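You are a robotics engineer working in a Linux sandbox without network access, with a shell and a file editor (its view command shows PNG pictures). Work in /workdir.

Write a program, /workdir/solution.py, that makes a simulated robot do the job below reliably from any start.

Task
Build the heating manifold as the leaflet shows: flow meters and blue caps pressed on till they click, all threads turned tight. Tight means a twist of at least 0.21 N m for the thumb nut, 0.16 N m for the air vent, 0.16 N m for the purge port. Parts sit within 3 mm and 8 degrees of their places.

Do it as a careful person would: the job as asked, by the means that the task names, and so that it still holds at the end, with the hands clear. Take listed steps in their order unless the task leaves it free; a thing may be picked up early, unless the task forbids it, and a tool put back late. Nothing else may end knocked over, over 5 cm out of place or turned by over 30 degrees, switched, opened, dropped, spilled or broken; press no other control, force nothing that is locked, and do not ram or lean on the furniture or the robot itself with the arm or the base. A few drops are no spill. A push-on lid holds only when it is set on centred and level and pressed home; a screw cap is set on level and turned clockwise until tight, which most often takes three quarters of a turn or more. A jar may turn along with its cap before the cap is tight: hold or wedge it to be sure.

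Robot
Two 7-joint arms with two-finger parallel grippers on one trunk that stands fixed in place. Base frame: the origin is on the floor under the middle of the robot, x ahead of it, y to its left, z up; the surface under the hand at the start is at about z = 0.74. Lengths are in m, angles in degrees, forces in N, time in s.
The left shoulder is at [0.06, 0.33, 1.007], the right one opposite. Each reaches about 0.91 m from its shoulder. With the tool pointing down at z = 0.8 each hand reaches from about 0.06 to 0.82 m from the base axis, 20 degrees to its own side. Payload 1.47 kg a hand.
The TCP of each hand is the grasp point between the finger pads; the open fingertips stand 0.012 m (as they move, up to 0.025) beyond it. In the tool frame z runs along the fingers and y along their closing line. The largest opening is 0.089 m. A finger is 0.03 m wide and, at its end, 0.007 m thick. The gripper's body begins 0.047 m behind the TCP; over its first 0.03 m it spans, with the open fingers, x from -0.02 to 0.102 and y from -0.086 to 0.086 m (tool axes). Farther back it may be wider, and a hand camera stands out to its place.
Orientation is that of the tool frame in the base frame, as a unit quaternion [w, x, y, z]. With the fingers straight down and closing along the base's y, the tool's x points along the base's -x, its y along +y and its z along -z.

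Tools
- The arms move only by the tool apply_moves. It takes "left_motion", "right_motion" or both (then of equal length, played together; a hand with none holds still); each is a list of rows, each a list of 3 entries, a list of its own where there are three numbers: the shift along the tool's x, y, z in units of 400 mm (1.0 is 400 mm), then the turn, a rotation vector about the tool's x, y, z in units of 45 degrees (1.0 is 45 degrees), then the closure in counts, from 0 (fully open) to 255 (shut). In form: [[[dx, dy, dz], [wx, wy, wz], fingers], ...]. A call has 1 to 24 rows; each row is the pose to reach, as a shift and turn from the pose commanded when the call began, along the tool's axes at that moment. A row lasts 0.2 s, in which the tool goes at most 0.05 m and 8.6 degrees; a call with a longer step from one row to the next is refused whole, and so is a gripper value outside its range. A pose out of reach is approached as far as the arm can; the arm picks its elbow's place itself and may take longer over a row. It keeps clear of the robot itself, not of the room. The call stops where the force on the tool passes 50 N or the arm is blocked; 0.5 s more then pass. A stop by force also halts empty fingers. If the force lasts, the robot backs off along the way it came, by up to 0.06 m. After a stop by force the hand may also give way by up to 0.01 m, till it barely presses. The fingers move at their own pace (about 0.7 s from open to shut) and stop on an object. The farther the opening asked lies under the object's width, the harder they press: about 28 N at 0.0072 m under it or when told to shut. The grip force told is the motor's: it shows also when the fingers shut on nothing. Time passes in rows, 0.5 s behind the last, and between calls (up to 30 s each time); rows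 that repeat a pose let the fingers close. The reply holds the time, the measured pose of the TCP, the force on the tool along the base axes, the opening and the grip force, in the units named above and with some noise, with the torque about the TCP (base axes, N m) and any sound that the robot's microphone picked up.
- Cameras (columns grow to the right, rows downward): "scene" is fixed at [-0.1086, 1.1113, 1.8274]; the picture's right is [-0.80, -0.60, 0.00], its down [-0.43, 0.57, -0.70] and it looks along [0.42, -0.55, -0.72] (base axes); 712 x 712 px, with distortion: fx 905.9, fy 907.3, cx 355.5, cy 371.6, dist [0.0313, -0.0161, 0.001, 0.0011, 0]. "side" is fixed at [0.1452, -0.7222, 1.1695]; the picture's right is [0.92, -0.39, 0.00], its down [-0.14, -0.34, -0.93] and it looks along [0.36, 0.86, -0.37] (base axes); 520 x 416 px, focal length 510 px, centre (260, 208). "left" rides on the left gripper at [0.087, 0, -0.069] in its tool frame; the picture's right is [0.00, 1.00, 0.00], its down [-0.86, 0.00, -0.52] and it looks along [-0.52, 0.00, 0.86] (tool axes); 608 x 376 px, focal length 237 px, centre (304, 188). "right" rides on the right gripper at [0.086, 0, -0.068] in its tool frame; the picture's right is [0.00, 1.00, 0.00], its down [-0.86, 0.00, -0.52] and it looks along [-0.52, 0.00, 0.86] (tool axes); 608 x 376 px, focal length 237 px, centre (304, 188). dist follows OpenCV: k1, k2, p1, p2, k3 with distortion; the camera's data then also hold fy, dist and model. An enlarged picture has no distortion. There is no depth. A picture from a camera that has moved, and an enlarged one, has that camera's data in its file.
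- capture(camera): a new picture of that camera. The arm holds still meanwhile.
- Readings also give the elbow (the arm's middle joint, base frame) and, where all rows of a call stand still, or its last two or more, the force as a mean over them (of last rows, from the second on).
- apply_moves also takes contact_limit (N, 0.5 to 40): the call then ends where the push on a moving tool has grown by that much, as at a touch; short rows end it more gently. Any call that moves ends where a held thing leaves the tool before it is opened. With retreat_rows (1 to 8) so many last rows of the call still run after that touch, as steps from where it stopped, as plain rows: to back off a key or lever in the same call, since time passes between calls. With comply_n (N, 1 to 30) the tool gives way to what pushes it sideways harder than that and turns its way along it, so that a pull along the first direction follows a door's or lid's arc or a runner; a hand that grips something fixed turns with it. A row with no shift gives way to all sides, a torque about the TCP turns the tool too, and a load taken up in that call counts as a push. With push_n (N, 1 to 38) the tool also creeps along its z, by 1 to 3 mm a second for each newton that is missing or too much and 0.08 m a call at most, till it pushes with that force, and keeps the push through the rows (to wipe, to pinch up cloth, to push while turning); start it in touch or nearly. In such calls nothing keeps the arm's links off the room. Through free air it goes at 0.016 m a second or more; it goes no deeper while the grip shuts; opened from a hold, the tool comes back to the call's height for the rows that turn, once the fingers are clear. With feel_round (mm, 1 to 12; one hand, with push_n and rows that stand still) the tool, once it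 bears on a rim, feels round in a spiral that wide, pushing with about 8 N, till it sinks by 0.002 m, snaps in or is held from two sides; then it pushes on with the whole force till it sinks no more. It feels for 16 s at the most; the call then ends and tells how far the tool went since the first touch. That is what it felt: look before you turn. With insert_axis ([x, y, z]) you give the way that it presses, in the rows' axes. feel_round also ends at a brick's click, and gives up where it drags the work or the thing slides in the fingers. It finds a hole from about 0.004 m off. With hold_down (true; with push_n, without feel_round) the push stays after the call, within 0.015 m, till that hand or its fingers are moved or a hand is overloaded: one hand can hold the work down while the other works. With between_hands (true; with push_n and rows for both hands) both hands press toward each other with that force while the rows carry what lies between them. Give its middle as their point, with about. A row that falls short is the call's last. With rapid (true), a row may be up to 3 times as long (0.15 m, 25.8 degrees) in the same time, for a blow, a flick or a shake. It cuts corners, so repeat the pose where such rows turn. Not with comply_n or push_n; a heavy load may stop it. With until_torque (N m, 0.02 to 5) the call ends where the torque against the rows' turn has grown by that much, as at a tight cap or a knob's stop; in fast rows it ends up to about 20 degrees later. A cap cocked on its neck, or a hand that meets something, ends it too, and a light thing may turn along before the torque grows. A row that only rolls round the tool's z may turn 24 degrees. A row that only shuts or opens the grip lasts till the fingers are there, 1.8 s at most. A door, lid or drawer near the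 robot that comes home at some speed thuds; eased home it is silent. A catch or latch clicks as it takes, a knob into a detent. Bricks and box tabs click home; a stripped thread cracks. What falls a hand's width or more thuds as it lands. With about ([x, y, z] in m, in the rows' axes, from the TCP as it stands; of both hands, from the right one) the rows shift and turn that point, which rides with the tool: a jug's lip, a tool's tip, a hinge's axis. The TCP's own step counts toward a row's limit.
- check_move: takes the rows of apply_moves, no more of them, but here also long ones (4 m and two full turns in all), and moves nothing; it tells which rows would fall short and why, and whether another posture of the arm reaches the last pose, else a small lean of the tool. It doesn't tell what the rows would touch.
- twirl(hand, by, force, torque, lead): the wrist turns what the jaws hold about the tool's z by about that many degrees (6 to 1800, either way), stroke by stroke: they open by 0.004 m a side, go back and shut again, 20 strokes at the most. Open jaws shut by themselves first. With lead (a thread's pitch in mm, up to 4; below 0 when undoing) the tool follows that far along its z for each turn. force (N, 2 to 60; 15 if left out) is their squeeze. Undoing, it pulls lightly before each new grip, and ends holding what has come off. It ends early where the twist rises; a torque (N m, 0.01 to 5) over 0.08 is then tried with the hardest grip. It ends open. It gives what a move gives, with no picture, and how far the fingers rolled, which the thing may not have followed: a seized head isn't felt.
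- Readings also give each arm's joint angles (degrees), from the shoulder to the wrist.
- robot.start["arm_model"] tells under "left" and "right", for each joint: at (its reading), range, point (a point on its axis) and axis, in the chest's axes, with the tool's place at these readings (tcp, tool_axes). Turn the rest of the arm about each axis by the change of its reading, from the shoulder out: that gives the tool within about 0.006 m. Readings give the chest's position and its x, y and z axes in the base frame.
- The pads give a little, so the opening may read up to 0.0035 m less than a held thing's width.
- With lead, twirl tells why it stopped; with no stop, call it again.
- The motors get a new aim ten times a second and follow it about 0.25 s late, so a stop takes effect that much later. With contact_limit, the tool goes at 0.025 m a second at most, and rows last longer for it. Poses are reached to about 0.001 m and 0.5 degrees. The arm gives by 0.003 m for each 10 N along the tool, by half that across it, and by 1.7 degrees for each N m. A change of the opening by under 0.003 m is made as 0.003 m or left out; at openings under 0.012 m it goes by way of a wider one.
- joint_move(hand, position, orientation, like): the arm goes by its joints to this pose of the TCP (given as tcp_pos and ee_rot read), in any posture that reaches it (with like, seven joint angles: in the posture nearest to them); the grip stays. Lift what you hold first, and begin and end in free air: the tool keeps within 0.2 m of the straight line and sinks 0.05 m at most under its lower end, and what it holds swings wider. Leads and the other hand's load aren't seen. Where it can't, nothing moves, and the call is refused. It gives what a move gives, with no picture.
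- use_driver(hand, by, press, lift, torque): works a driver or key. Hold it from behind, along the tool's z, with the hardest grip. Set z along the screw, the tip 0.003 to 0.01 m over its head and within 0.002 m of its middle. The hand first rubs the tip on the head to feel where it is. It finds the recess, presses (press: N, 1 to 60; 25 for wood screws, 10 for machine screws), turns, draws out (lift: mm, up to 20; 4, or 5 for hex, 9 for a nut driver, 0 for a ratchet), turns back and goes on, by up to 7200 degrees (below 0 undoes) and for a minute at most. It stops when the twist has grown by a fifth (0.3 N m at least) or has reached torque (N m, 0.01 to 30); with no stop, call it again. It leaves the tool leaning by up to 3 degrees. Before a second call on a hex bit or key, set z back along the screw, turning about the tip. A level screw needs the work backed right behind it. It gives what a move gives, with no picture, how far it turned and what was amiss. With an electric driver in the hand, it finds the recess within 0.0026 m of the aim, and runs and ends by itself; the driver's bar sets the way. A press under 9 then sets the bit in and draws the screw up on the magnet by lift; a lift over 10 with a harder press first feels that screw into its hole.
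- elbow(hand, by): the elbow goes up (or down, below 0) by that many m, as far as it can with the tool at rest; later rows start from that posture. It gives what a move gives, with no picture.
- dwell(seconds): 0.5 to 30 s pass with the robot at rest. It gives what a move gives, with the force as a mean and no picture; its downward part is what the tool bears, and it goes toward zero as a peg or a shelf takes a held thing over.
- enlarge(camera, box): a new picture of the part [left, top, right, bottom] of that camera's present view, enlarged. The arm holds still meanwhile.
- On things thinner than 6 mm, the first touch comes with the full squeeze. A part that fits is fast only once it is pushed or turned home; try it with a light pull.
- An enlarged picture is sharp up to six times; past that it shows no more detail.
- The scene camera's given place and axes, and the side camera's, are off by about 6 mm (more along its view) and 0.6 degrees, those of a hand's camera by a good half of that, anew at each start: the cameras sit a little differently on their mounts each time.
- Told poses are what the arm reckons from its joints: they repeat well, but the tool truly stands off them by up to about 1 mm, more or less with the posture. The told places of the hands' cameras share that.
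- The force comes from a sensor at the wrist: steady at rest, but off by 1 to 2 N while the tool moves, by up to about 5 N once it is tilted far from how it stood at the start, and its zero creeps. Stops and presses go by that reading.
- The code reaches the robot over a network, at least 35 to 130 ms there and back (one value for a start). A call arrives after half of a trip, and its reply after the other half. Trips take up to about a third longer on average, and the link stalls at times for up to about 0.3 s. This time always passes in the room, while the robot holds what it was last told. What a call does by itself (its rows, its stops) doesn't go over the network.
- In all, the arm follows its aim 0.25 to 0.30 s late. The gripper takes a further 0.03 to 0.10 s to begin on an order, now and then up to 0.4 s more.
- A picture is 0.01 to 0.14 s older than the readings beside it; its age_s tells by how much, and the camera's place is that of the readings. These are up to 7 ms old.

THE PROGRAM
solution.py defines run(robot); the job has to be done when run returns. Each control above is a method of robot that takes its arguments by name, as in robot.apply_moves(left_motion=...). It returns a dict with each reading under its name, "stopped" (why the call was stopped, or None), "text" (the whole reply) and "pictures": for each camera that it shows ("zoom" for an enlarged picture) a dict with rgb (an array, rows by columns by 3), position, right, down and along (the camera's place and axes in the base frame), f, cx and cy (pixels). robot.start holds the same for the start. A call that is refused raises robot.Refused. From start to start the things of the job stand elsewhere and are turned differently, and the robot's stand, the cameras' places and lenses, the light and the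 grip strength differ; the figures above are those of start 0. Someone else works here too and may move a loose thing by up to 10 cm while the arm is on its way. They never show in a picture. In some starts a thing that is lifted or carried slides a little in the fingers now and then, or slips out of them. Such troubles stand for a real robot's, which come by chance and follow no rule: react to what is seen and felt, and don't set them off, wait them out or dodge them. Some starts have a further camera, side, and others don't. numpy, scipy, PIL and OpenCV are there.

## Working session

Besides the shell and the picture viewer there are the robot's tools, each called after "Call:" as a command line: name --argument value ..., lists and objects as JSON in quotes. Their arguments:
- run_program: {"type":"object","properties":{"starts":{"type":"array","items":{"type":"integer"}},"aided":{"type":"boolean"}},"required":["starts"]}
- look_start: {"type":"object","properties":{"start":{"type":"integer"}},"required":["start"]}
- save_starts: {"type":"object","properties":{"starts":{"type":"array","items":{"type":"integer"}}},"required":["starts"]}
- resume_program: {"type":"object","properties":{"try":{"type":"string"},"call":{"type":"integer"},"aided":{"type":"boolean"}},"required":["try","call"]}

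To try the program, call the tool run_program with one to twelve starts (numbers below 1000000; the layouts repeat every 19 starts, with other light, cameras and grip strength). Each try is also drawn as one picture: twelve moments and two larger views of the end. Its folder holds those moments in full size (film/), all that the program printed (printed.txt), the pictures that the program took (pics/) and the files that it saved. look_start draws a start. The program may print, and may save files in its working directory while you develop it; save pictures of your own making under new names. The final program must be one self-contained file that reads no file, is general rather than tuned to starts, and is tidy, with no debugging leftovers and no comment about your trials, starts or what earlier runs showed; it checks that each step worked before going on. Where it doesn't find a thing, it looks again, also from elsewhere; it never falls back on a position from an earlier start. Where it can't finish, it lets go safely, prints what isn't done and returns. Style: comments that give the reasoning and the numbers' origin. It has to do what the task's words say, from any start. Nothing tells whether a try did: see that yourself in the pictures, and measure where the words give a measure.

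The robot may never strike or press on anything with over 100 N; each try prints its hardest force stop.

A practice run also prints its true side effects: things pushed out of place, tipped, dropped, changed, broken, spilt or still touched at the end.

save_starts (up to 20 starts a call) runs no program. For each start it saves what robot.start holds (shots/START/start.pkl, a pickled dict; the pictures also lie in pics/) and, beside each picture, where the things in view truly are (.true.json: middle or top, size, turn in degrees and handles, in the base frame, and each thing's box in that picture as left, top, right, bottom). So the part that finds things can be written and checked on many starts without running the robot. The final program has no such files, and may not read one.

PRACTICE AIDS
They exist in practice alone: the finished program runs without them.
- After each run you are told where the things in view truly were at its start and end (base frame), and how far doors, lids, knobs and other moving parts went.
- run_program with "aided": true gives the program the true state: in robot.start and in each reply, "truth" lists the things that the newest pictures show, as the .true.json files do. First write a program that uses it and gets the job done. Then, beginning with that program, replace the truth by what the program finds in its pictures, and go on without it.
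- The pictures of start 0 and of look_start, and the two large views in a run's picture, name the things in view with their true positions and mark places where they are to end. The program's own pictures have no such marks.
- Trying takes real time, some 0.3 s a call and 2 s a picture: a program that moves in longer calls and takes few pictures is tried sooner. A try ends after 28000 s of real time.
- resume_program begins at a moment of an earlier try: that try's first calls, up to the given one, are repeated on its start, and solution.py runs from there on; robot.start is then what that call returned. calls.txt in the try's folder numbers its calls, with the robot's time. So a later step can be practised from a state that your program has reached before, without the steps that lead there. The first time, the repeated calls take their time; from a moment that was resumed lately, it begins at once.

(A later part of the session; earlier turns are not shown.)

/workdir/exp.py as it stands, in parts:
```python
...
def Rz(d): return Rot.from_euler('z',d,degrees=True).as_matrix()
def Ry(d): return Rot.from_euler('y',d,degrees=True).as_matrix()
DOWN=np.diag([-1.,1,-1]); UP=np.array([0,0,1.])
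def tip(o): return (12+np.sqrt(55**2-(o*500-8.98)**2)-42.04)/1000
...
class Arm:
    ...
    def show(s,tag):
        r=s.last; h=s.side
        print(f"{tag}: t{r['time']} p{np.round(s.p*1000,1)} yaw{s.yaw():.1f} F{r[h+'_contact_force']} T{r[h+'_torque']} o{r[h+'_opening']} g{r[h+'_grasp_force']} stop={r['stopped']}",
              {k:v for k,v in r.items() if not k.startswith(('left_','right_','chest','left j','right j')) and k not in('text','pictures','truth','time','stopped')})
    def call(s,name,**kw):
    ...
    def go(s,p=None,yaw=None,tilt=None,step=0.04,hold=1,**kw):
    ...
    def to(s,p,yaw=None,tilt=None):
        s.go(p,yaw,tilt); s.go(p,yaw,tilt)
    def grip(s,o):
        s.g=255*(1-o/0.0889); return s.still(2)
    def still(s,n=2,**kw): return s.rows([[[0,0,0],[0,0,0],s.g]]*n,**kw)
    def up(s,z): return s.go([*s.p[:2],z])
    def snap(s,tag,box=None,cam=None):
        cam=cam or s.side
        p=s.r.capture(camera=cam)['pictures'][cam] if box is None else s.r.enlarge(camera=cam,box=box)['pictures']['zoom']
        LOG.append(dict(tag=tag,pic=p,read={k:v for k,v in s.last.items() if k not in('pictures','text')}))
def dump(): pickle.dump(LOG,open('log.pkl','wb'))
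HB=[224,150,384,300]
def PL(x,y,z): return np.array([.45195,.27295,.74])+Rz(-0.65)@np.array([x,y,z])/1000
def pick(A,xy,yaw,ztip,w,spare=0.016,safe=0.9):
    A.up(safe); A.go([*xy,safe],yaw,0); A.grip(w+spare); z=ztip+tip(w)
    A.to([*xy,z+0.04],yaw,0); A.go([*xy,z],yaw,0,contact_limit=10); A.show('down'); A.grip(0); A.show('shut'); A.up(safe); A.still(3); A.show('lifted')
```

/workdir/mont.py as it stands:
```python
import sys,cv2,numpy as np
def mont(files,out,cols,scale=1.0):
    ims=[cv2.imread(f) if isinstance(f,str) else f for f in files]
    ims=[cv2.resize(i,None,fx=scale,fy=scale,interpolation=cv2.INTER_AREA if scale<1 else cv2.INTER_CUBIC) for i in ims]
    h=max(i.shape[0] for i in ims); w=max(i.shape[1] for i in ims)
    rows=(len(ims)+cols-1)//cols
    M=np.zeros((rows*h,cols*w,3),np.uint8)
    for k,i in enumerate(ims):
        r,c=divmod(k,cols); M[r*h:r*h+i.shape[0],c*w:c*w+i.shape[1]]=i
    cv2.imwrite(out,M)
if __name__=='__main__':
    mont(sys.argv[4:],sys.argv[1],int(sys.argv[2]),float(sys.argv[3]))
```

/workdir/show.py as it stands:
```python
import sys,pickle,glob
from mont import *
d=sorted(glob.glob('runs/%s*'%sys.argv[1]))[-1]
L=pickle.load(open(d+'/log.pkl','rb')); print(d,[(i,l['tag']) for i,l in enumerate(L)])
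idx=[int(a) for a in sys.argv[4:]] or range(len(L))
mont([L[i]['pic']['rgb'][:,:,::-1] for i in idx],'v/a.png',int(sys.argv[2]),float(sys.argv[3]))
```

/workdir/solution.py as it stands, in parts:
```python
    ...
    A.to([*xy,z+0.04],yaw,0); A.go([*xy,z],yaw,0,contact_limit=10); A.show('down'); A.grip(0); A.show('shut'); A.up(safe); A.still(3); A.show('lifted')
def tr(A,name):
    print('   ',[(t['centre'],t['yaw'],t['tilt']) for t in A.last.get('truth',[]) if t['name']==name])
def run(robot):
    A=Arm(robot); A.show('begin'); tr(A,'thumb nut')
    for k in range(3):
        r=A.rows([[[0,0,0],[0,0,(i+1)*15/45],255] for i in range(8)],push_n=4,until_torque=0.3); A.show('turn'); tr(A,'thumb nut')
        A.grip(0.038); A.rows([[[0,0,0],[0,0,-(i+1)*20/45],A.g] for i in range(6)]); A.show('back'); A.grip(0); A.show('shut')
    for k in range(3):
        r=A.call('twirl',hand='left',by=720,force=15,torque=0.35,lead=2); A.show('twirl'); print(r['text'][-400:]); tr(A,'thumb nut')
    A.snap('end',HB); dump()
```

Call:
resume_program --try "007_start0" --call 88 --aided true

```text
start 0: the program ran to its end; ended at 285 s after 16 calls; force stops 0; side effects: none; picture: runs/008_start0/film.png
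truly, at the start (base frame, m): back plate middle [0.452, 0.273, 0.777], turned -90.0 degrees; supply bar middle [0.451, 0.473, 0.764], turned 0.0 degrees; return bar middle [0.49, 0.0, 0.764], turned -1.0 degrees; clamp strap middle [0.322, 0.348, 0.745], turned -7.0 degrees; clamp strap middle [0.312, 0.21, 0.745], turned -9.0 degrees; lock ring middle [0.297, 0.681, 0.746], turned 53.0 degrees; valve insert middle [0.298, -0.233, 0.754], turned 32.0 degrees; lock ring middle [0.33, 0.738, 0.746], turned 57.0 degrees; valve insert middle [0.317, 0.072, 0.754], turned 54.0 degrees; lock ring middle [0.491, 0.655, 0.746], turned -175.0 degrees; valve insert middle [0.421, 0.087, 0.754], turned 44.0 degrees; thumb nut middle [0.607, 0.14, 0.747], turned 133.0 degrees; thumb nut middle [0.673, -0.105, 0.747], turned 84.0 degrees; flow meter middle [0.672, 0.62, 0.749], turned 134.0 degrees; valve cap middle [0.464, -0.289, 0.756], turned 177.0 degrees; flow meter middle [0.369, 0.663, 0.749], turned -164.0 degrees
truly, at the end (base frame, m): back plate middle [0.452, 0.273, 0.777], turned -90.0 degrees; supply bar middle [0.403, 0.283, 0.778], turned -91.0 degrees; return bar middle [0.502, 0.282, 0.778], turned -90.0 degrees; clamp strap middle [0.453, 0.396, 0.793], turned 89.0 degrees; clamp strap middle [0.452, 0.151, 0.793], turned 90.0 degrees; lock ring middle [0.297, 0.681, 0.746], turned 53.0 degrees; valve insert middle [0.298, -0.233, 0.754], turned 32.0 degrees; lock ring middle [0.33, 0.738, 0.746], turned 57.0 degrees; valve insert middle [0.317, 0.072, 0.754], turned 54.0 degrees; lock ring middle [0.491, 0.655, 0.746], turned -175.0 degrees; valve insert middle [0.421, 0.087, 0.754], turned 44.0 degrees; thumb nut middle [0.451, 0.151, 0.805], turned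 -168.0 degrees; thumb nut middle [0.673, -0.105, 0.747], turned 84.0 degrees; flow meter middle [0.672, 0.62, 0.749], turned 134.0 degrees; valve cap middle [0.464, -0.289, 0.756], turned 177.0 degrees; flow meter middle [0.369, 0.663, 0.749], turned -164.0 degrees
.8 831.4] yaw179.7 F[0.4, -0.4, -0.2] T[0.07, 0.06, 0.01] o0.0384 g0.0 stop=None {}
shut: t144.2 p[451.  150.8 831.5] yaw179.7 F[0.3, 2.3, 0.1] T[0.11, 0.03, 0.02] o0.0293 g28.1 stop=None {}
turn: t146.5 p[450.1 150.2 830.8] yaw59.2 F[-2.0, 2.0, 4.8] T[0.07, 0.07, 0.03] o0.0293 g27.9 stop=None {}
    [([0.451, 0.151, 0.811], -137.0, 0), ([0.673, -0.105, 0.747], 84.0, 0)]
back: t150.1 p[450.4 150.2 829.5] yaw179.7 F[0.0, 0.0, -0.2] T[0.02, 0.01, 0.01] o0.0384 g0.1 stop=None {}
shut: t151.3 p[450.7 150.6 829.2] yaw179.7 F[0.2, 1.8, 0.2] T[0.11, -0.01, 0.02] o0.0293 g28.1 stop=None {}
twirl: t192.1 p[450.2 150.8 826.6] yaw-0.3 F[0.0, -0.1, 0.0] T[0.02, 0.01, 0.0] o0.0441 g0.0 stop=None {'fingers rolled': 720.0, 'strokes': 5}
.0]
right_contact_force: [0.0, 0.0, 0.2]
right_mean force: [-0.11, 0.01, 0.2]
right_torque: [0.0, -0.02, 0.01]
right_opening: 0.0889
right_grasp_force: 0.0
right_joint angles: [83.4, -25.8, -48.3, 114.3, -19.1, 83.8, -139.8]
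right_elbow: [0.0879, -0.43, 1.2859]
chest position: [-0.0001, -0.0002, 1.007]
chest axes: [[1.0, 0.0, 0.0], [0.0, 1.0, 0.0], [0.0, 0.0, 1.0]]
fingers rolled: 720.0
strokes: 5
    [([0.451, 0.151, 0.809], -136.0, 0), ([0.673, -0.105, 0.747], 84.0, 0)]
twirl: t241.2 p[450.5 150.8 824.2] yaw-0.8 F[0.1, -0.5, -0.1] T[0.08, 0.02, 0.01] o0.0441 g0.1 stop=None {'fingers rolled': 720.0, 'strokes': 5}

right_contact_force: [-0.2, 0.0, 0.5]
right_mean force: [-0.25, 0.04, 0.33]
right_torque: [0.01, -0.04, 0.01]
right_opening: 0.0889
right_grasp_force: 0.0
right_joint angles: [83.4, -25.8, -48.3, 114.3, -19.1, 83.8, -139.8]
right_elbow: [0.0879, -0.43, 1.2859]
chest position: [-0.0001, -0.0002, 1.007]
chest axes: [[1.0, 0.0, 0.0], [0.0, 1.0, 0.0], [0.0, 0.0, 1.0]]
fingers rolled: 720.0
strokes: 5
    [([0.451, 0.151, 0.806], -135.0, 0), ([0.673, -0.105, 0.747], 84.0, 0)]
twirl: t285.0 p[450.7 150.7 823.1] yaw145.6 F[0.5, -0.3, -0.3] T[0.04, 0.08, 0.0] o0.0441 g0.0 stop=the twist at the wrist rose to the torque asked for {'fingers rolled': 385.0, 'strokes': 5}
25, 0.01, 0.29]
right_torque: [-0.01, -0.04, 0.0]
right_opening: 0.0889
right_grasp_force: 0.1
right_joint angles: [83.4, -25.8, -48.3, 114.3, -19.1, 83.8, -139.8]
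right_elbow: [0.0879, -0.43, 1.2859]
chest position: [-0.0001, -0.0002, 1.007]
chest axes: [[1.0, 0.0, 0.0], [0.0, 1.0, 0.0], [0.0, 0.0, 1.0]]
fingers rolled: 385.0
strokes: 5
stopped: the twist at the wrist rose to the torque asked for
    [([0.451, 0.151, 0.805], -168.0, 0), ([0.673, -0.105, 0.747], 84.0, 0)]
```

```bash
cd /workdir; cut -c1-420 runs/008*/printed.txt | head -24
```

```text
begin: t130.7 p[450.8 150.5 835.8] yaw179.2 F[0.3, 0.1, -0.2] T[0.0, 0.06, 0.0] o0.0293 g27.2 stop=None {'arm_model': {'left': {'at': [35.89, -26.43, -16.21, 125.38, -7.27, 80.31, -157.53], 'range': [[-175.0, 175.0], [-116.0, 118.0], [-175.0, 175.0], [-3.0, 181.0], [-175.0, 175.0], [-95.0, 178.0], [-175.0, 175.0]], 'point': [[0.06, 0.33, 0.0], [0.06, 0.33, 0.0], [-0.0457, 0.4065, 0.2624], [-0.0005, 0.3919, 0.2848], [
    [([0.451, 0.151, 0.812], -137.0, 0), ([0.673, -0.105, 0.747], 84.0, 0)]
turn: t132.9 p[450.4 150.3 835.4] yaw59.4 F[-0.7, 0.5, 2.6] T[-0.01, 0.08, 0.03] o0.0293 g28.3 stop=None {}
    [([0.451, 0.151, 0.812], 103.0, 0), ([0.673, -0.105, 0.747], 84.0, 0)]
back: t136.1 p[450.9 150.2 834.1] yaw179.5 F[0.4, 0.0, -0.5] T[0.01, 0.06, 0.01] o0.0384 g0.0 stop=None {}
shut: t137.3 p[450.6 150.5 834.3] yaw179.5 F[-0.4, 2.2, 0.1] T[0.08, 0.04, 0.02] o0.0293 g27.5 stop=None {}
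turn: t139.5 p[450.5 150.6 833.9] yaw59.7 F[-1.8, 1.8, 4.2] T[0.06, 0.12, 0.03] o0.0293 g28.3 stop=None {}
    [([0.451, 0.151, 0.812], -17.0, 0), ([0.673, -0.105, 0.747], 84.0, 0)]
back: t143.0 p[450.3 150.8 831.4] yaw179.7 F[0.4, -0.4, -0.2] T[0.07, 0.06, 0.01] o0.0384 g0.0 stop=None {}
shut: t144.2 p[451.  150.8 831.5] yaw179.7 F[0.3, 2.3, 0.1] T[0.11, 0.03, 0.02] o0.0293 g28.1 stop=None {}
turn: t146.5 p[450.1 150.2 830.8] yaw59.2 F[-2.0, 2.0, 4.8] T[0.07, 0.07, 0.03] o0.0293 g27.9 stop=None {}
    [([0.451, 0.151, 0.811], -137.0, 0), ([0.673, -0.105, 0.747], 84.0, 0)]
back: t150.1 p[450.4 150.2 829.5] yaw179.7 F[0.0, 0.0, -0.2] T[0.02, 0.01, 0.01] o0.0384 g0.1 stop=None {}
shut: t151.3 p[450.7 150.6 829.2] yaw179.7 F[0.2, 1.8, 0.2] T[0.11, -0.01, 0.02] o0.0293 g28.1 stop=None {}
twirl: t192.1 p[450.2 150.8 826.6] yaw-0.3 F[0.0, -0.1, 0.0] T[0.02, 0.01, 0.0] o0.0441 g0.0 stop=None {'fingers rolled': 720.0, 'strokes': 5}
.0]
right_contact_force: [0.0, 0.0, 0.2]
right_mean force: [-0.11, 0.01, 0.2]
right_torque: [0.0, -0.02, 0.01]
right_opening: 0.0889
right_grasp_force: 0.0
right_joint angles: [83.4, -25.8, -48.3, 114.3, -19.1, 83.8, -139.8]
right_elbow: [0.0879, -0.43, 1.2859]
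chest position: [-0.0001, -0.0002, 1.007]
```

```bash
cd /workdir
python3 - <<'E'
s=open('exp.py').read()
s=s.replace("LOG=[]","LOG=[]\nimport builtins\ndef print(*a): builtins.print(*a,file=open('out.txt','a'))")
s=s.replace("stop={r['stopped']}","stop={(r['stopped'] or '')[-200:][:70]}").replace("'left j','right j'","'left j','right j','stopped in','arm_model'")
s+='''def tr(A,name):
    print('   ',[(t['centre'],t['yaw'],t['tilt']) for t in A.last.get('truth',[]) if t['name']==name])
def Rt(yaw,tilt): return Rz(yaw)@Ry(tilt)@DOWN
def tiltpick(A,G,yaw,w,low=0.001):
    """G: point on the axis; yaw: heading of the top end. returns the tcp offset from G in tool axes"""
    R=Rt(yaw,45); corner=R@[-0.0154,0,tip(w)]
    p=np.array([G[0],G[1],.74+low])-corner
    A.up(.9); A.go([*p[:2],.9],yaw,45); A.grip(w+.016); A.to(p+[0,0,.04],yaw,45); A.snap('pre'); A.go(p,yaw,45,contact_limit=8); A.show('down'); A.grip(0); A.show('shut'); off=A.R.T@(A.p-G)
    A.up(.88); A.show('lifted'); A.snap('held',[204,130,404,376]); return off
def stand(A,H,yaw,off,hg):
    """H: hole's mouth; hg: height of G over the part's bottom"""
    p=np.array(H)+[0,0,hg]+Rt(yaw,-45)@off
    A.go([*p[:2],.9],yaw,-45); A.to(p+[0,0,.004],yaw,-45); A.show('over'); A.snap('over',[204,130,404,376])
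    A.go(p-[0,0,.016],yaw,-45,contact_limit=4); A.show('touch'); print('   depth',p[2]-A.p[2])
    A.grip(A.last[A.side+'_opening']+.014); A.up(.9); A.snap('stood')
'''
open('exp.py','w').write(s)
E
tail -2 runs/008_start0/calls.txt
cat exp.py > solution.py; cat >> solution.py <<'E'
def run(robot):
    A=Arm(robot)
    pick(A,(.673,-.105),90,.745,.03) if 0 else None
    A.up(.9)
    # flow meter at (.369,.663), top end toward heading -164
    a=np.array([np.cos(np.radians(-164)),np.sin(np.radians(-164)),0]); G=np.array([.369,.663,.7483])+a*.012
    off=tiltpick(A,G,196,.015); print(off)
    stand(A,(.4652,.5802,.759),90,off,.041); tr(A,'flow meter')
    pick(A,(.4652,.5802),90,.759+.0095,.015); tr(A,'flow meter'); A.snap('held',HB)
    T=PL(-42.3,80,62); z=T[2]+.012+.0095+tip(.015)
    A.go([*T[:2],.9],179.35); A.to([*T[:2],z+.003],179.35,0); A.show('over'); A.snap('over',HB)
    A.go([*T[:2],z-.03],contact_limit=4); A.show('touch'); print('depth',z-A.p[2]); tr(A,'flow meter')
    for f in (5,10,15,20,25,30,35):
        A.still(8,push_n=f); A.show('push%d'%f); tr(A,'flow meter')
    A.snap('pushed',HB)
    dump()
E
```

```text
103 285.0 s twirl
104 285.1 s enlarge
```

Call:
resume_program --try "008_start0" --call 103 --aided true

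```text
start 0: the program ran to its end; ended at 347 s after 42 calls; force stops 0; side effects: mf supply is still touched; mf meter is still touched; picture: runs/009_start0/film.png
truly, at the start (base frame, m): back plate middle [0.452, 0.273, 0.777], turned -90.0 degrees; supply bar middle [0.451, 0.473, 0.764], turned 0.0 degrees; return bar middle [0.49, 0.0, 0.764], turned -1.0 degrees; clamp strap middle [0.322, 0.348, 0.745], turned -7.0 degrees; clamp strap middle [0.312, 0.21, 0.745], turned -9.0 degrees; lock ring middle [0.297, 0.681, 0.746], turned 53.0 degrees; valve insert middle [0.298, -0.233, 0.754], turned 32.0 degrees; lock ring middle [0.33, 0.738, 0.746], turned 57.0 degrees; valve insert middle [0.317, 0.072, 0.754], turned 54.0 degrees; lock ring middle [0.491, 0.655, 0.746], turned -175.0 degrees; valve insert middle [0.421, 0.087, 0.754], turned 44.0 degrees; thumb nut middle [0.607, 0.14, 0.747], turned 133.0 degrees; thumb nut middle [0.673, -0.105, 0.747], turned 84.0 degrees; flow meter middle [0.672, 0.62, 0.749], turned 134.0 degrees; valve cap middle [0.464, -0.289, 0.756], turned 177.0 degrees; flow meter middle [0.369, 0.663, 0.749], turned -164.0 degrees
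truly, at the end (base frame, m): back plate middle [0.452, 0.273, 0.777], turned -90.0 degrees; supply bar middle [0.403, 0.283, 0.778], turned -91.0 degrees; return bar middle [0.502, 0.282, 0.778], turned -90.0 degrees; clamp strap middle [0.453, 0.396, 0.793], turned 89.0 degrees; clamp strap middle [0.452, 0.151, 0.793], turned 90.0 degrees; lock ring middle [0.297, 0.681, 0.746], turned 53.0 degrees; valve insert middle [0.298, -0.233, 0.754], turned 32.0 degrees; lock ring middle [0.33, 0.738, 0.746], turned 57.0 degrees; valve insert middle [0.317, 0.072, 0.754], turned 54.0 degrees; lock ring middle [0.491, 0.655, 0.746], turned -175.0 degrees; valve insert middle [0.421, 0.087, 0.754], turned 44.0 degrees; thumb nut middle [0.451, 0.151, 0.805], turned -168.0 degrees; thumb nut middle [0.673, -0.105, 0.747], turned 84.0 degrees; flow meter middle [0.672, 0.62, 0.749], turned 134.0 degrees; valve cap middle [0.464, -0.289, 0.756], turned 177.0 degrees; flow meter middle [0.378, 0.353, 0.795], turned -164.0 degrees
```

```bash
cd /workdir; cut -c1-300 runs/009*/out.txt; python3 show.py 009 4 0.7
```

```text
down: t296.9 p[351.4 658.2 769.7] yaw196.0 F[0.5, -0.2, -0.6] T[0.06, 0.02, 0.06] o0.0312 g0.1 stop= {}
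shut: t298.4 p[351.4 658.1 769.8] yaw196.0 F[0.4, -0.2, -0.6] T[0.05, 0.0, 0.05] o0.0148 g28.2 stop= {}
lifted: t299.8 p[350.6 658.1 879.8] yaw196.0 F[0.6, -0.3, -0.9] T[0.06, 0.03, 0.07] o0.0148 g28.0 stop= {}
[ 0.0108 -0.0003 -0.0196]
over: t306.8 p[465.5 558.9 810. ] yaw89.9 F[0.3, 0.2, -0.9] T[0.03, 0.06, 0.05] o0.0148 g27.9 stop= {}
touch: t308.2 p[465.1 559.4 804.4] yaw90.1 F[0.5, 0.0, -1.1] T[0.08, 0.08, 0.07] o0.0148 g27.9 stop=stopped in row 1 (left hand): the force on the tool changed by as much {}
   depth 0.0017890198992873696
    [([0.672, 0.62, 0.749], 134.0, 94), ([0.468, 0.615, 0.762], 73.0, 125)]
down: t319.8 p[464.9 579.9 792.7] yaw90.2 F[0.3, 0.0, -0.3] T[0.02, 0.05, 0.0] o0.0315 g0.1 stop= {}
shut: t321.2 p[464.9 579.9 792.9] yaw90.2 F[0.2, 0.0, 0.1] T[0.03, 0.05, 0.0] o0.0122 g27.9 stop= {}
lifted: t323.9 p[464.2 580.4 900.8] yaw90.2 F[0.1, -0.3, -0.6] T[0.04, 0.02, 0.0] o0.0122 g27.8 stop= {}
    [([0.672, 0.62, 0.749], 134.0, 94), ([0.463, 0.614, 0.869], 107.0, 124)]
over: t329.5 p[411.2 353.5 851.4] yaw179.5 F[0.4, -0.2, -0.8] T[0.03, 0.06, 0.0] o0.0122 g27.8 stop= {}
touch: t331.6 p[410.7 353.7 826.4] yaw179.5 F[0.3, 0.1, -0.4] T[0.0, 0.05, 0.0] o0.0122 g27.6 stop=stopped in row 1 (left hand): the force on the tool changed by as much {}
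depth 0.022040083666724275
    [([0.672, 0.62, 0.749], 134.0, 94), ([0.378, 0.353, 0.795], -164.0, 125)]
push5: t333.8 p[410.8 353.6 826.4] yaw179.1 F[-0.7, 1.6, 4.6] T[0.02, 0.05, 0.0] o0.0122 g28.0 stop= {}
    [([0.672, 0.62, 0.749], 134.0, 94), ([0.378, 0.353, 0.795], -164.0, 125)]
push10: t336.1 p[410.9 353.6 826.4] yaw179.1 F[-4.5, 0.3, 10.4] T[0.02, 0.13, -0.01] o0.0122 g28.0 stop= {}
    [([0.672, 0.62, 0.749], 134.0, 94), ([0.378, 0.353, 0.795], -164.0, 125)]
push15: t338.3 p[410.9 353.6 826.3] yaw179.1 F[-5.5, 1.9, 14.7] T[0.04, 0.17, -0.03] o0.0122 g27.8 stop= {}
    [([0.672, 0.62, 0.749], 134.0, 94), ([0.378, 0.353, 0.795], -164.0, 125)]
push20: t340.6 p[410.9 353.6 826.3] yaw179.1 F[-8.0, 1.8, 20.1] T[0.07, 0.21, -0.03] o0.0122 g28.2 stop= {}
    [([0.672, 0.62, 0.749], 134.0, 94), ([0.378, 0.353, 0.795], -164.0, 125)]
push25: t342.8 p[410.9 353.6 826.3] yaw179.1 F[-10.3, 1.8, 25.3] T[0.05, 0.3, -0.04] o0.0122 g28.1 stop= {}
    [([0.672, 0.62, 0.749], 134.0, 94), ([0.378, 0.353, 0.795], -164.0, 125)]
push30: t345.0 p[411.  353.6 826.3] yaw179.1 F[-12.8, 1.8, 30.6] T[0.06, 0.35, -0.05] o0.0122 g27.1 stop= {}
    [([0.672, 0.62, 0.749], 134.0, 94), ([0.378, 0.353, 0.795], -164.0, 125)]
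push35: t347.2 p[411.  353.6 826.3] yaw179.1 F[-15.4, 1.5, 36.0] T[0.07, 0.39, -0.05] o0.0122 g27.3 stop= {}
    [([0.672, 0.62, 0.749], 134.0, 94), ([0.378, 0.353, 0.795], -164.0, 125)]
runs/009_start0 [(0, 'pre'), (1, 'held'), (2, 'over'), (3, 'stood'), (4, 'held'), (5, 'over'), (6, 'pushed')]
```

View /workdir/v/a.png

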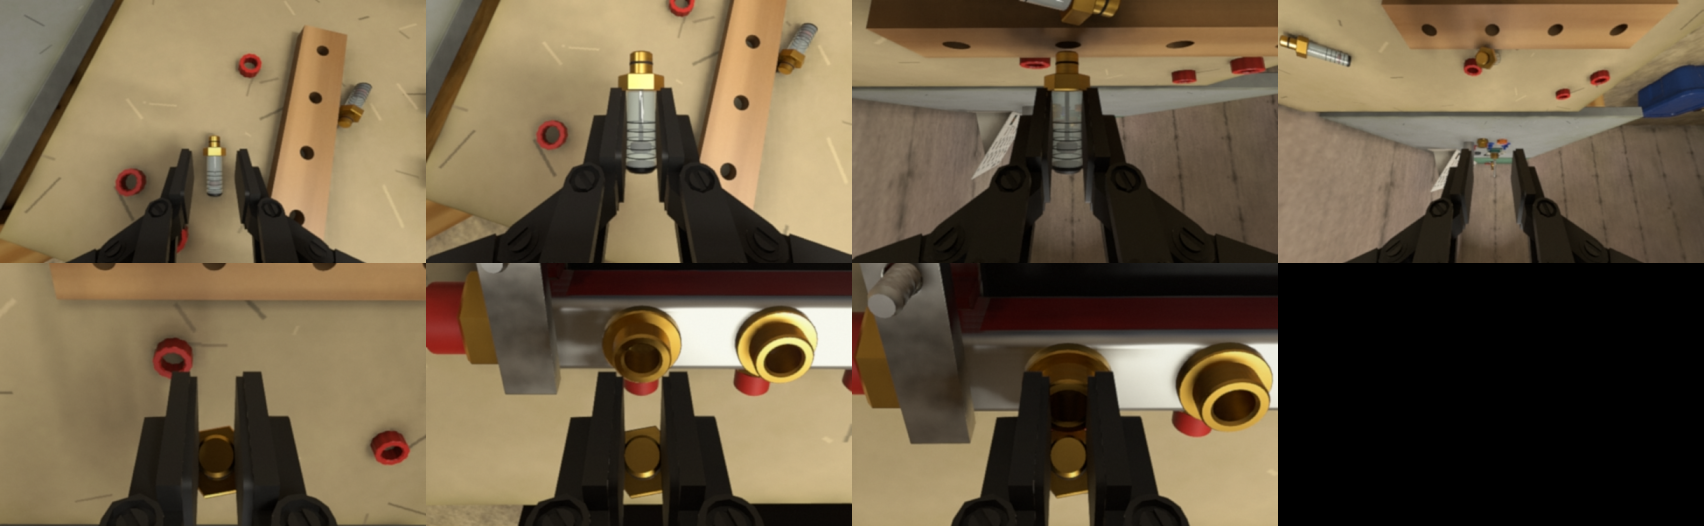

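```bash
cd /workdir; python3 - <<'E'
s=open('exp.py').read()
s=s.replace("def stand(A,H,yaw,off,hg):","def stand(A,H,yaw,off,hg,t=-45):").replace("Rt(yaw,-45)@off","Rt(yaw,t)@off").replace("yaw,-45","yaw,t")
s=s.replace("    A.grip(A.last[A.side+'_opening']+.014)","""    if p[2]-A.p[2]<.006:
        A.still(4,push_n=8,feel_round=4,insert_axis=(A.R.T@-UP).tolist()); A.show('feel'); print('   depth',p[2]-A.p[2])
    A.grip(A.last[A.side+'_opening']+.014)""")
s+='''def put(A,T,under,w,fs=(),name='',yaw=179.35,deep=.03):
    z=T[2]+under+tip(w)
    A.go([*T[:2],.92],yaw); A.to([*T[:2],z+.003],yaw,0); A.show('over'); A.snap('over',HB)
    A.go([*T[:2],z-deep],contact_limit=4); A.show('touch'); print('depth',z-A.p[2]); tr(A,name)
    for f in fs:
        A.still(6,push_n=f); A.show('push%d'%f); tr(A,name)
    A.snap('pushed',HB)
'''
open('exp.py','w').write(s)
E
cat exp.py > solution.py; cat >> solution.py <<'E'
def run(robot):
    A=Arm(robot)
    A.up(.9)
    a=np.array([np.cos(np.radians(-164)),np.sin(np.radians(-164)),0]); G=np.array([.369,.663,.7483])+a*.012
    off=tiltpick(A,G,196,.015); print(off)
    stand(A,(.4652,.5802,.759),90,off,.041,-49); tr(A,'flow meter')
    pick(A,(.4652,.5802),90,.759+.0095,.015); tr(A,'flow meter'); A.snap('held',HB)
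    put(A,PL(-42.3,80,62),.0215,.015,(5,10,15,20,25,30,35),'flow meter')
    A.grip(.03); A.up(.92); tr(A,'flow meter')
    pick(A,(.491,.655),180,.7415,.026)
    put(A,PL(-42.3,80,108),.0015,.026,(5,15,25),'lock ring',deep=.045)
    A.grip(.036); A.up(.92); tr(A,'lock ring')
    pick(A,(.421,.087),90,.753,.019)
    put(A,PL(42.3,80,62),.013,.019,(5,15,25),'valve insert')
    A.grip(.032); A.up(.92); tr(A,'valve insert')
    a=np.array([.0595,-.0241,0])/.0642; G=np.array([.5328,.4109,.755])+a*.041
    off=tiltpick(A,G,np.degrees(np.arctan2(a[1],a[0]))+360,.03); print(off)
    stand(A,(.4652,.5802,.759),90,off,.041)
    pick(A,(.4652,.5802),90,.759+.02,.03); A.snap('held',HB)
    put(A,PL(-42.3,-78,62),.03,.03,(5,),'')
    dump()
E
```

```text
(no output)
```

Call:
resume_program --try "008_start0" --call 103 --aided true

```text
start 0: the program ran to its end; ended at 461 s after 121 calls; force stops 0; side effects: mf vent is still touched; picture: runs/010_start0/film.png
truly, at the start (base frame, m): back plate middle [0.452, 0.273, 0.777], turned -90.0 degrees; supply bar middle [0.451, 0.473, 0.764], turned 0.0 degrees; return bar middle [0.49, 0.0, 0.764], turned -1.0 degrees; clamp strap middle [0.322, 0.348, 0.745], turned -7.0 degrees; clamp strap middle [0.312, 0.21, 0.745], turned -9.0 degrees; lock ring middle [0.297, 0.681, 0.746], turned 53.0 degrees; valve insert middle [0.298, -0.233, 0.754], turned 32.0 degrees; lock ring middle [0.33, 0.738, 0.746], turned 57.0 degrees; valve insert middle [0.317, 0.072, 0.754], turned 54.0 degrees; lock ring middle [0.491, 0.655, 0.746], turned -175.0 degrees; valve insert middle [0.421, 0.087, 0.754], turned 44.0 degrees; thumb nut middle [0.607, 0.14, 0.747], turned 133.0 degrees; thumb nut middle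 [0.673, -0.105, 0.747], turned 84.0 degrees; flow meter middle [0.672, 0.62, 0.749], turned 134.0 degrees; valve cap middle [0.464, -0.289, 0.756], turned 177.0 degrees; flow meter middle [0.369, 0.663, 0.749], turned -164.0 degrees
truly, at the end (base frame, m): back plate middle [0.452, 0.273, 0.777], turned -91.0 degrees; supply bar middle [0.403, 0.283, 0.778], turned -91.0 degrees; return bar middle [0.502, 0.282, 0.778], turned -90.0 degrees; clamp strap middle [0.452, 0.396, 0.793], turned 90.0 degrees; clamp strap middle [0.451, 0.151, 0.793], turned 89.0 degrees; lock ring middle [0.297, 0.681, 0.746], turned 53.0 degrees; valve insert middle [0.298, -0.233, 0.754], turned 32.0 degrees; lock ring middle [0.33, 0.738, 0.746], turned 57.0 degrees; valve insert middle [0.317, 0.072, 0.754], turned 54.0 degrees; lock ring middle [0.412, 0.353, 0.816], turned -174.0 degrees; valve insert middle [0.496, 0.353, 0.811], turned 132.0 degrees; thumb nut middle [0.451, 0.151, 0.805], turned -168.0 degrees; thumb nut middle [0.673, -0.105, 0.747], turned 84.0 degrees; flow meter middle [0.672, 0.62, 0.749], turned 134.0 degrees; valve cap middle [0.464, -0.289, 0.756], turned 177.0 degrees; flow meter middle [0.411, 0.354, 0.819], turned 0.0 degrees
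```

```bash
cd /workdir; grep -v -e ^lifted -e ^down runs/010*/out.txt | cut -c1-330; python3 show.py 010 5 0.56; tail -3 runs/010*/calls.txt
```

```text
shut: t298.4 p[351.4 658.2 769.9] yaw196.0 F[0.6, -0.4, -0.7] T[0.07, 0.03, 0.07] o0.0148 g27.9 stop= {}
[ 0.0107 -0.0003 -0.0197]
over: t306.8 p[466.3 557.9 808.9] yaw90.0 F[0.6, 0.0, -1.2] T[0.1, 0.1, 0.09] o0.0148 g28.6 stop= {}
touch: t308.6 p[464.7 559.1 791.3] yaw90.2 F[0.2, -0.1, 0.1] T[0.09, 0.06, 0.05] o0.0148 g28.4 stop=stopped in row 2 (left hand): the force on the tool changed by as much {}
   depth 0.013545610028297128
    [([0.672, 0.62, 0.749], 134.0, 94), ([0.465, 0.581, 0.775], -90.0, 0)]
shut: t321.6 p[465.2 580.  793.6] yaw90.0 F[0.2, -0.1, -0.3] T[0.03, 0.03, 0.0] o0.0148 g27.6 stop= {}
    [([0.672, 0.62, 0.749], 134.0, 94), ([0.465, 0.581, 0.881], -90.0, 0)]
over: t329.9 p[411.1 352.7 851.5] yaw179.5 F[0.4, -0.2, -0.7] T[0.04, 0.06, 0.0] o0.0148 g28.4 stop= {}
touch: t331.6 p[411.4 353.4 838.9] yaw179.5 F[0.8, 0.0, 0.5] T[0.04, 0.03, 0.0] o0.0148 g28.3 stop=stopped in row 1 (left hand): the force on the tool changed by as much {}
depth 0.00954008366672432
    [([0.672, 0.62, 0.749], 134.0, 94), ([0.411, 0.354, 0.82], 0.0, 1)]
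push5: t333.4 p[411.7 353.1 838.7] yaw179.5 F[0.0, 0.7, 4.1] T[0.11, 0.07, 0.0] o0.0148 g27.9 stop= {}
    [([0.672, 0.62, 0.749], 134.0, 94), ([0.411, 0.353, 0.82], 0.0, 1)]
push10: t335.2 p[411.9 353.1 838.6] yaw179.5 F[-2.2, 1.4, 9.2] T[0.11, 0.19, -0.01] o0.0148 g28.1 stop= {}
    [([0.672, 0.62, 0.749], 134.0, 94), ([0.411, 0.353, 0.82], 0.0, 1)]
push15: t337.1 p[412.2 353.4 838.3] yaw179.7 F[-4.4, 1.9, 14.1] T[0.11, 0.27, -0.01] o0.0148 g27.2 stop= {}
    [([0.672, 0.62, 0.749], 134.0, 94), ([0.412, 0.354, 0.82], 0.0, 0)]
push20: t338.9 p[412.  353.7 837.3] yaw179.7 F[-6.9, 1.5, 19.5] T[0.1, 0.31, 0.01] o0.0148 g28.1 stop= {'heard': 'snap'}
    [([0.672, 0.62, 0.749], 134.0, 94), ([0.411, 0.354, 0.819], 0.0, 0)]
push25: t340.7 p[413.  353.6 834.7] yaw179.5 F[-4.8, 0.6, 20.0] T[0.09, 0.23, 0.0] o0.0148 g28.0 stop= {}
    [([0.672, 0.62, 0.749], 134.0, 94), ([0.411, 0.354, 0.819], 0.0, 0)]
push30: t342.6 p[413.  353.6 834.7] yaw179.5 F[-8.5, 0.8, 28.3] T[0.11, 0.34, -0.03] o0.0148 g28.0 stop= {}
    [([0.672, 0.62, 0.749], 134.0, 94), ([0.411, 0.354, 0.819], 0.0, 0)]
push35: t344.4 p[413.  353.6 834.7] yaw179.4 F[-12.1, 0.6, 36.0] T[0.1, 0.43, -0.05] o0.0148 g27.7 stop= {}
    [([0.672, 0.62, 0.749], 134.0, 94), ([0.411, 0.354, 0.819], 0.0, 0)]
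    [([0.672, 0.62, 0.749], 134.0, 94), ([0.411, 0.354, 0.819], 0.0, 0)]
shut: t359.1 p[491.4 655.  766.1] yaw179.8 F[0.4, -0.1, -0.2] T[0.02, 0.06, 0.0] o0.0255 g27.7 stop= {}
over: t366.7 p[411.  353.4 877.4] yaw179.2 F[0.2, -0.2, -0.5] T[0.05, 0.02, 0.0] o0.0255 g27.9 stop= {}
touch: t369.5 p[410.9 353.2 836.7] yaw179.3 F[0.0, 0.2, 0.6] T[0.04, 0.04, 0.0] o0.0255 g28.1 stop=stopped in row 3 (left hand): the force on the tool changed by as much {}
depth 0.03761289053459249
    [([0.297, 0.681, 0.746], 53.0, 0), ([0.33, 0.738, 0.746], 57.0, 0), ([0.411, 0.353, 0.816], -175.0, 0)]
push5: t371.3 p[411.1 353.2 836.7] yaw179.3 F[-2.0, 0.2, 4.9] T[0.02, 0.08, 0.0] o0.0255 g27.4 stop= {}
    [([0.297, 0.681, 0.746], 53.0, 0), ([0.33, 0.738, 0.746], 57.0, 0), ([0.411, 0.353, 0.816], -175.0, 0)]
push15: t373.2 p[411.6 353.3 836.4] yaw179.3 F[-3.8, -0.2, 13.5] T[0.05, 0.17, 0.0] o0.0255 g27.9 stop= {}
    [([0.297, 0.681, 0.746], 53.0, 0), ([0.33, 0.738, 0.746], 57.0, 0), ([0.412, 0.353, 0.816], -174.0, 0)]
push25: t375.0 p[413.2 353.3 831.4] yaw179.1 F[-6.5, -0.8, 21.3] T[0.06, 0.15, -0.07] o0.0255 g28.2 stop= {}
    [([0.297, 0.681, 0.746], 53.0, 0), ([0.33, 0.738, 0.746], 57.0, 0), ([0.412, 0.353, 0.816], -174.0, 0)]
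    [([0.297, 0.681, 0.746], 53.0, 0), ([0.33, 0.738, 0.746], 57.0, 0), ([0.412, 0.353, 0.816], -174.0, 0)]
shut: t389.8 p[420.   87.8 777.9] yaw89.8 F[-0.1, 0.0, -0.2] T[0.02, 0.0, 0.0] o0.0186 g27.7 stop= {}
over: t398.2 p[495.6 352.5 843.1] yaw179.1 F[-0.1, -0.2, -0.7] T[0.04, -0.01, 0.0] o0.0186 g27.4 stop= {}
touch: t399.5 p[494.9 353.  838.7] yaw179.1 F[0.3, 0.1, -0.6] T[0.01, 0.01, -0.01] o0.0186 g28.2 stop=stopped in row 1 (left hand): the force on the tool changed by as much {}
depth 0.0012575417632462171
    [([0.298, -0.233, 0.754], 32.0, 0), ([0.317, 0.072, 0.754], 54.0, 0), ([0.496, 0.353, 0.814], 133.0, 0)]
push5: t401.3 p[494.8 353.  838.7] yaw179.2 F[0.0, 0.9, 3.8] T[0.07, 0.03, 0.0] o0.0186 g27.4 stop= {}
    [([0.298, -0.233, 0.754], 32.0, 0), ([0.317, 0.072, 0.754], 54.0, 0), ([0.496, 0.353, 0.814], 133.0, 0)]
push15: t403.2 p[494.9 353.2 838.5] yaw179.2 F[-5.1, 1.5, 14.1] T[0.05, 0.14, -0.03] o0.0186 g28.0 stop= {}
    [([0.298, -0.233, 0.754], 32.0, 0), ([0.317, 0.072, 0.754], 54.0, 0), ([0.496, 0.353, 0.814], 133.0, 0)]
push25: t405.0 p[497.5 353.2 831.9] yaw179.3 F[-4.5, 1.9, 19.7] T[0.05, 0.14, 0.0] o0.0186 g27.5 stop= {}
    [([0.298, -0.233, 0.754], 32.0, 0), ([0.317, 0.072, 0.754], 54.0, 0), ([0.497, 0.353, 0.814], 132.0, 3)]
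    [([0.298, -0.233, 0.754], 32.0, 0), ([0.317, 0.072, 0.754], 54.0, 0), ([0.496, 0.353, 0.811], 132.0, 3)]
shut: t423.0 p[577.5 393.4 768.2] yaw338.2 F[-0.2, 0.1, -0.7] T[0.01, 0.04, -0.02] o0.03 g28.0 stop= {}
[ 0.0043  0.0005 -0.0143]
over: t435.1 p[464.9 567.8 811.5] yaw89.9 F[0.1, 0.2, -2.0] T[0.08, 0.04, 0.03] o0.03 g28.2 stop= {}
touch: t436.9 p[464.9 567.3 795.5] yaw90.4 F[-0.3, -0.1, -0.3] T[0.11, 0.07, 0.03] o0.03 g28.0 stop=stopped in row 2 (left hand): the force on the tool changed by as much {}
   depth 0.011568983075201822
shut: t449.7 p[464.1 580.1 803.9] yaw90.3 F[0.1, -0.2, -0.2] T[0.06, -0.02, 0.0] o0.03 g27.9 stop= {}
over: t458.0 p[408.4 194.6 859.7] yaw179.5 F[-0.1, -0.2, -1.3] T[0.06, -0.01, 0.0] o0.03 g27.6 stop= {}
touch: t459.3 p[409.5 195.4 856.2] yaw179.5 F[0.2, 0.3, -1.4] T[-0.01, 0.04, 0.0] o0.03 g27.8 stop=stopped in row 1 (left hand): the force on the tool changed by as much {}
depth 0.00042954911099968296
    []
push5: t461.1 p[409.8 195.2 853.5] yaw179.5 F[-0.2, 2.0, 3.3] T[0.18, 0.07, 0.0] o0.03 g28.0 stop= {}
    []
runs/010_start0 [(0, 'pre'), (1, 'held'), (2, 'over'), (3, 'stood'), (4, 'held'), (5, 'over'), (6, 'pushed'), (7, 'over'), (8, 'pushed'), (9, 'over'), (10, 'pushed'), (11, 'pre'), (12, 'held'), (13, 'over'), (14, 'stood'), (15, 'held'), (16, 'over'), (17, 'pushed')]
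222 459.3 s apply_moves
223 461.1 s apply_moves
224 461.2 s enlarge
```

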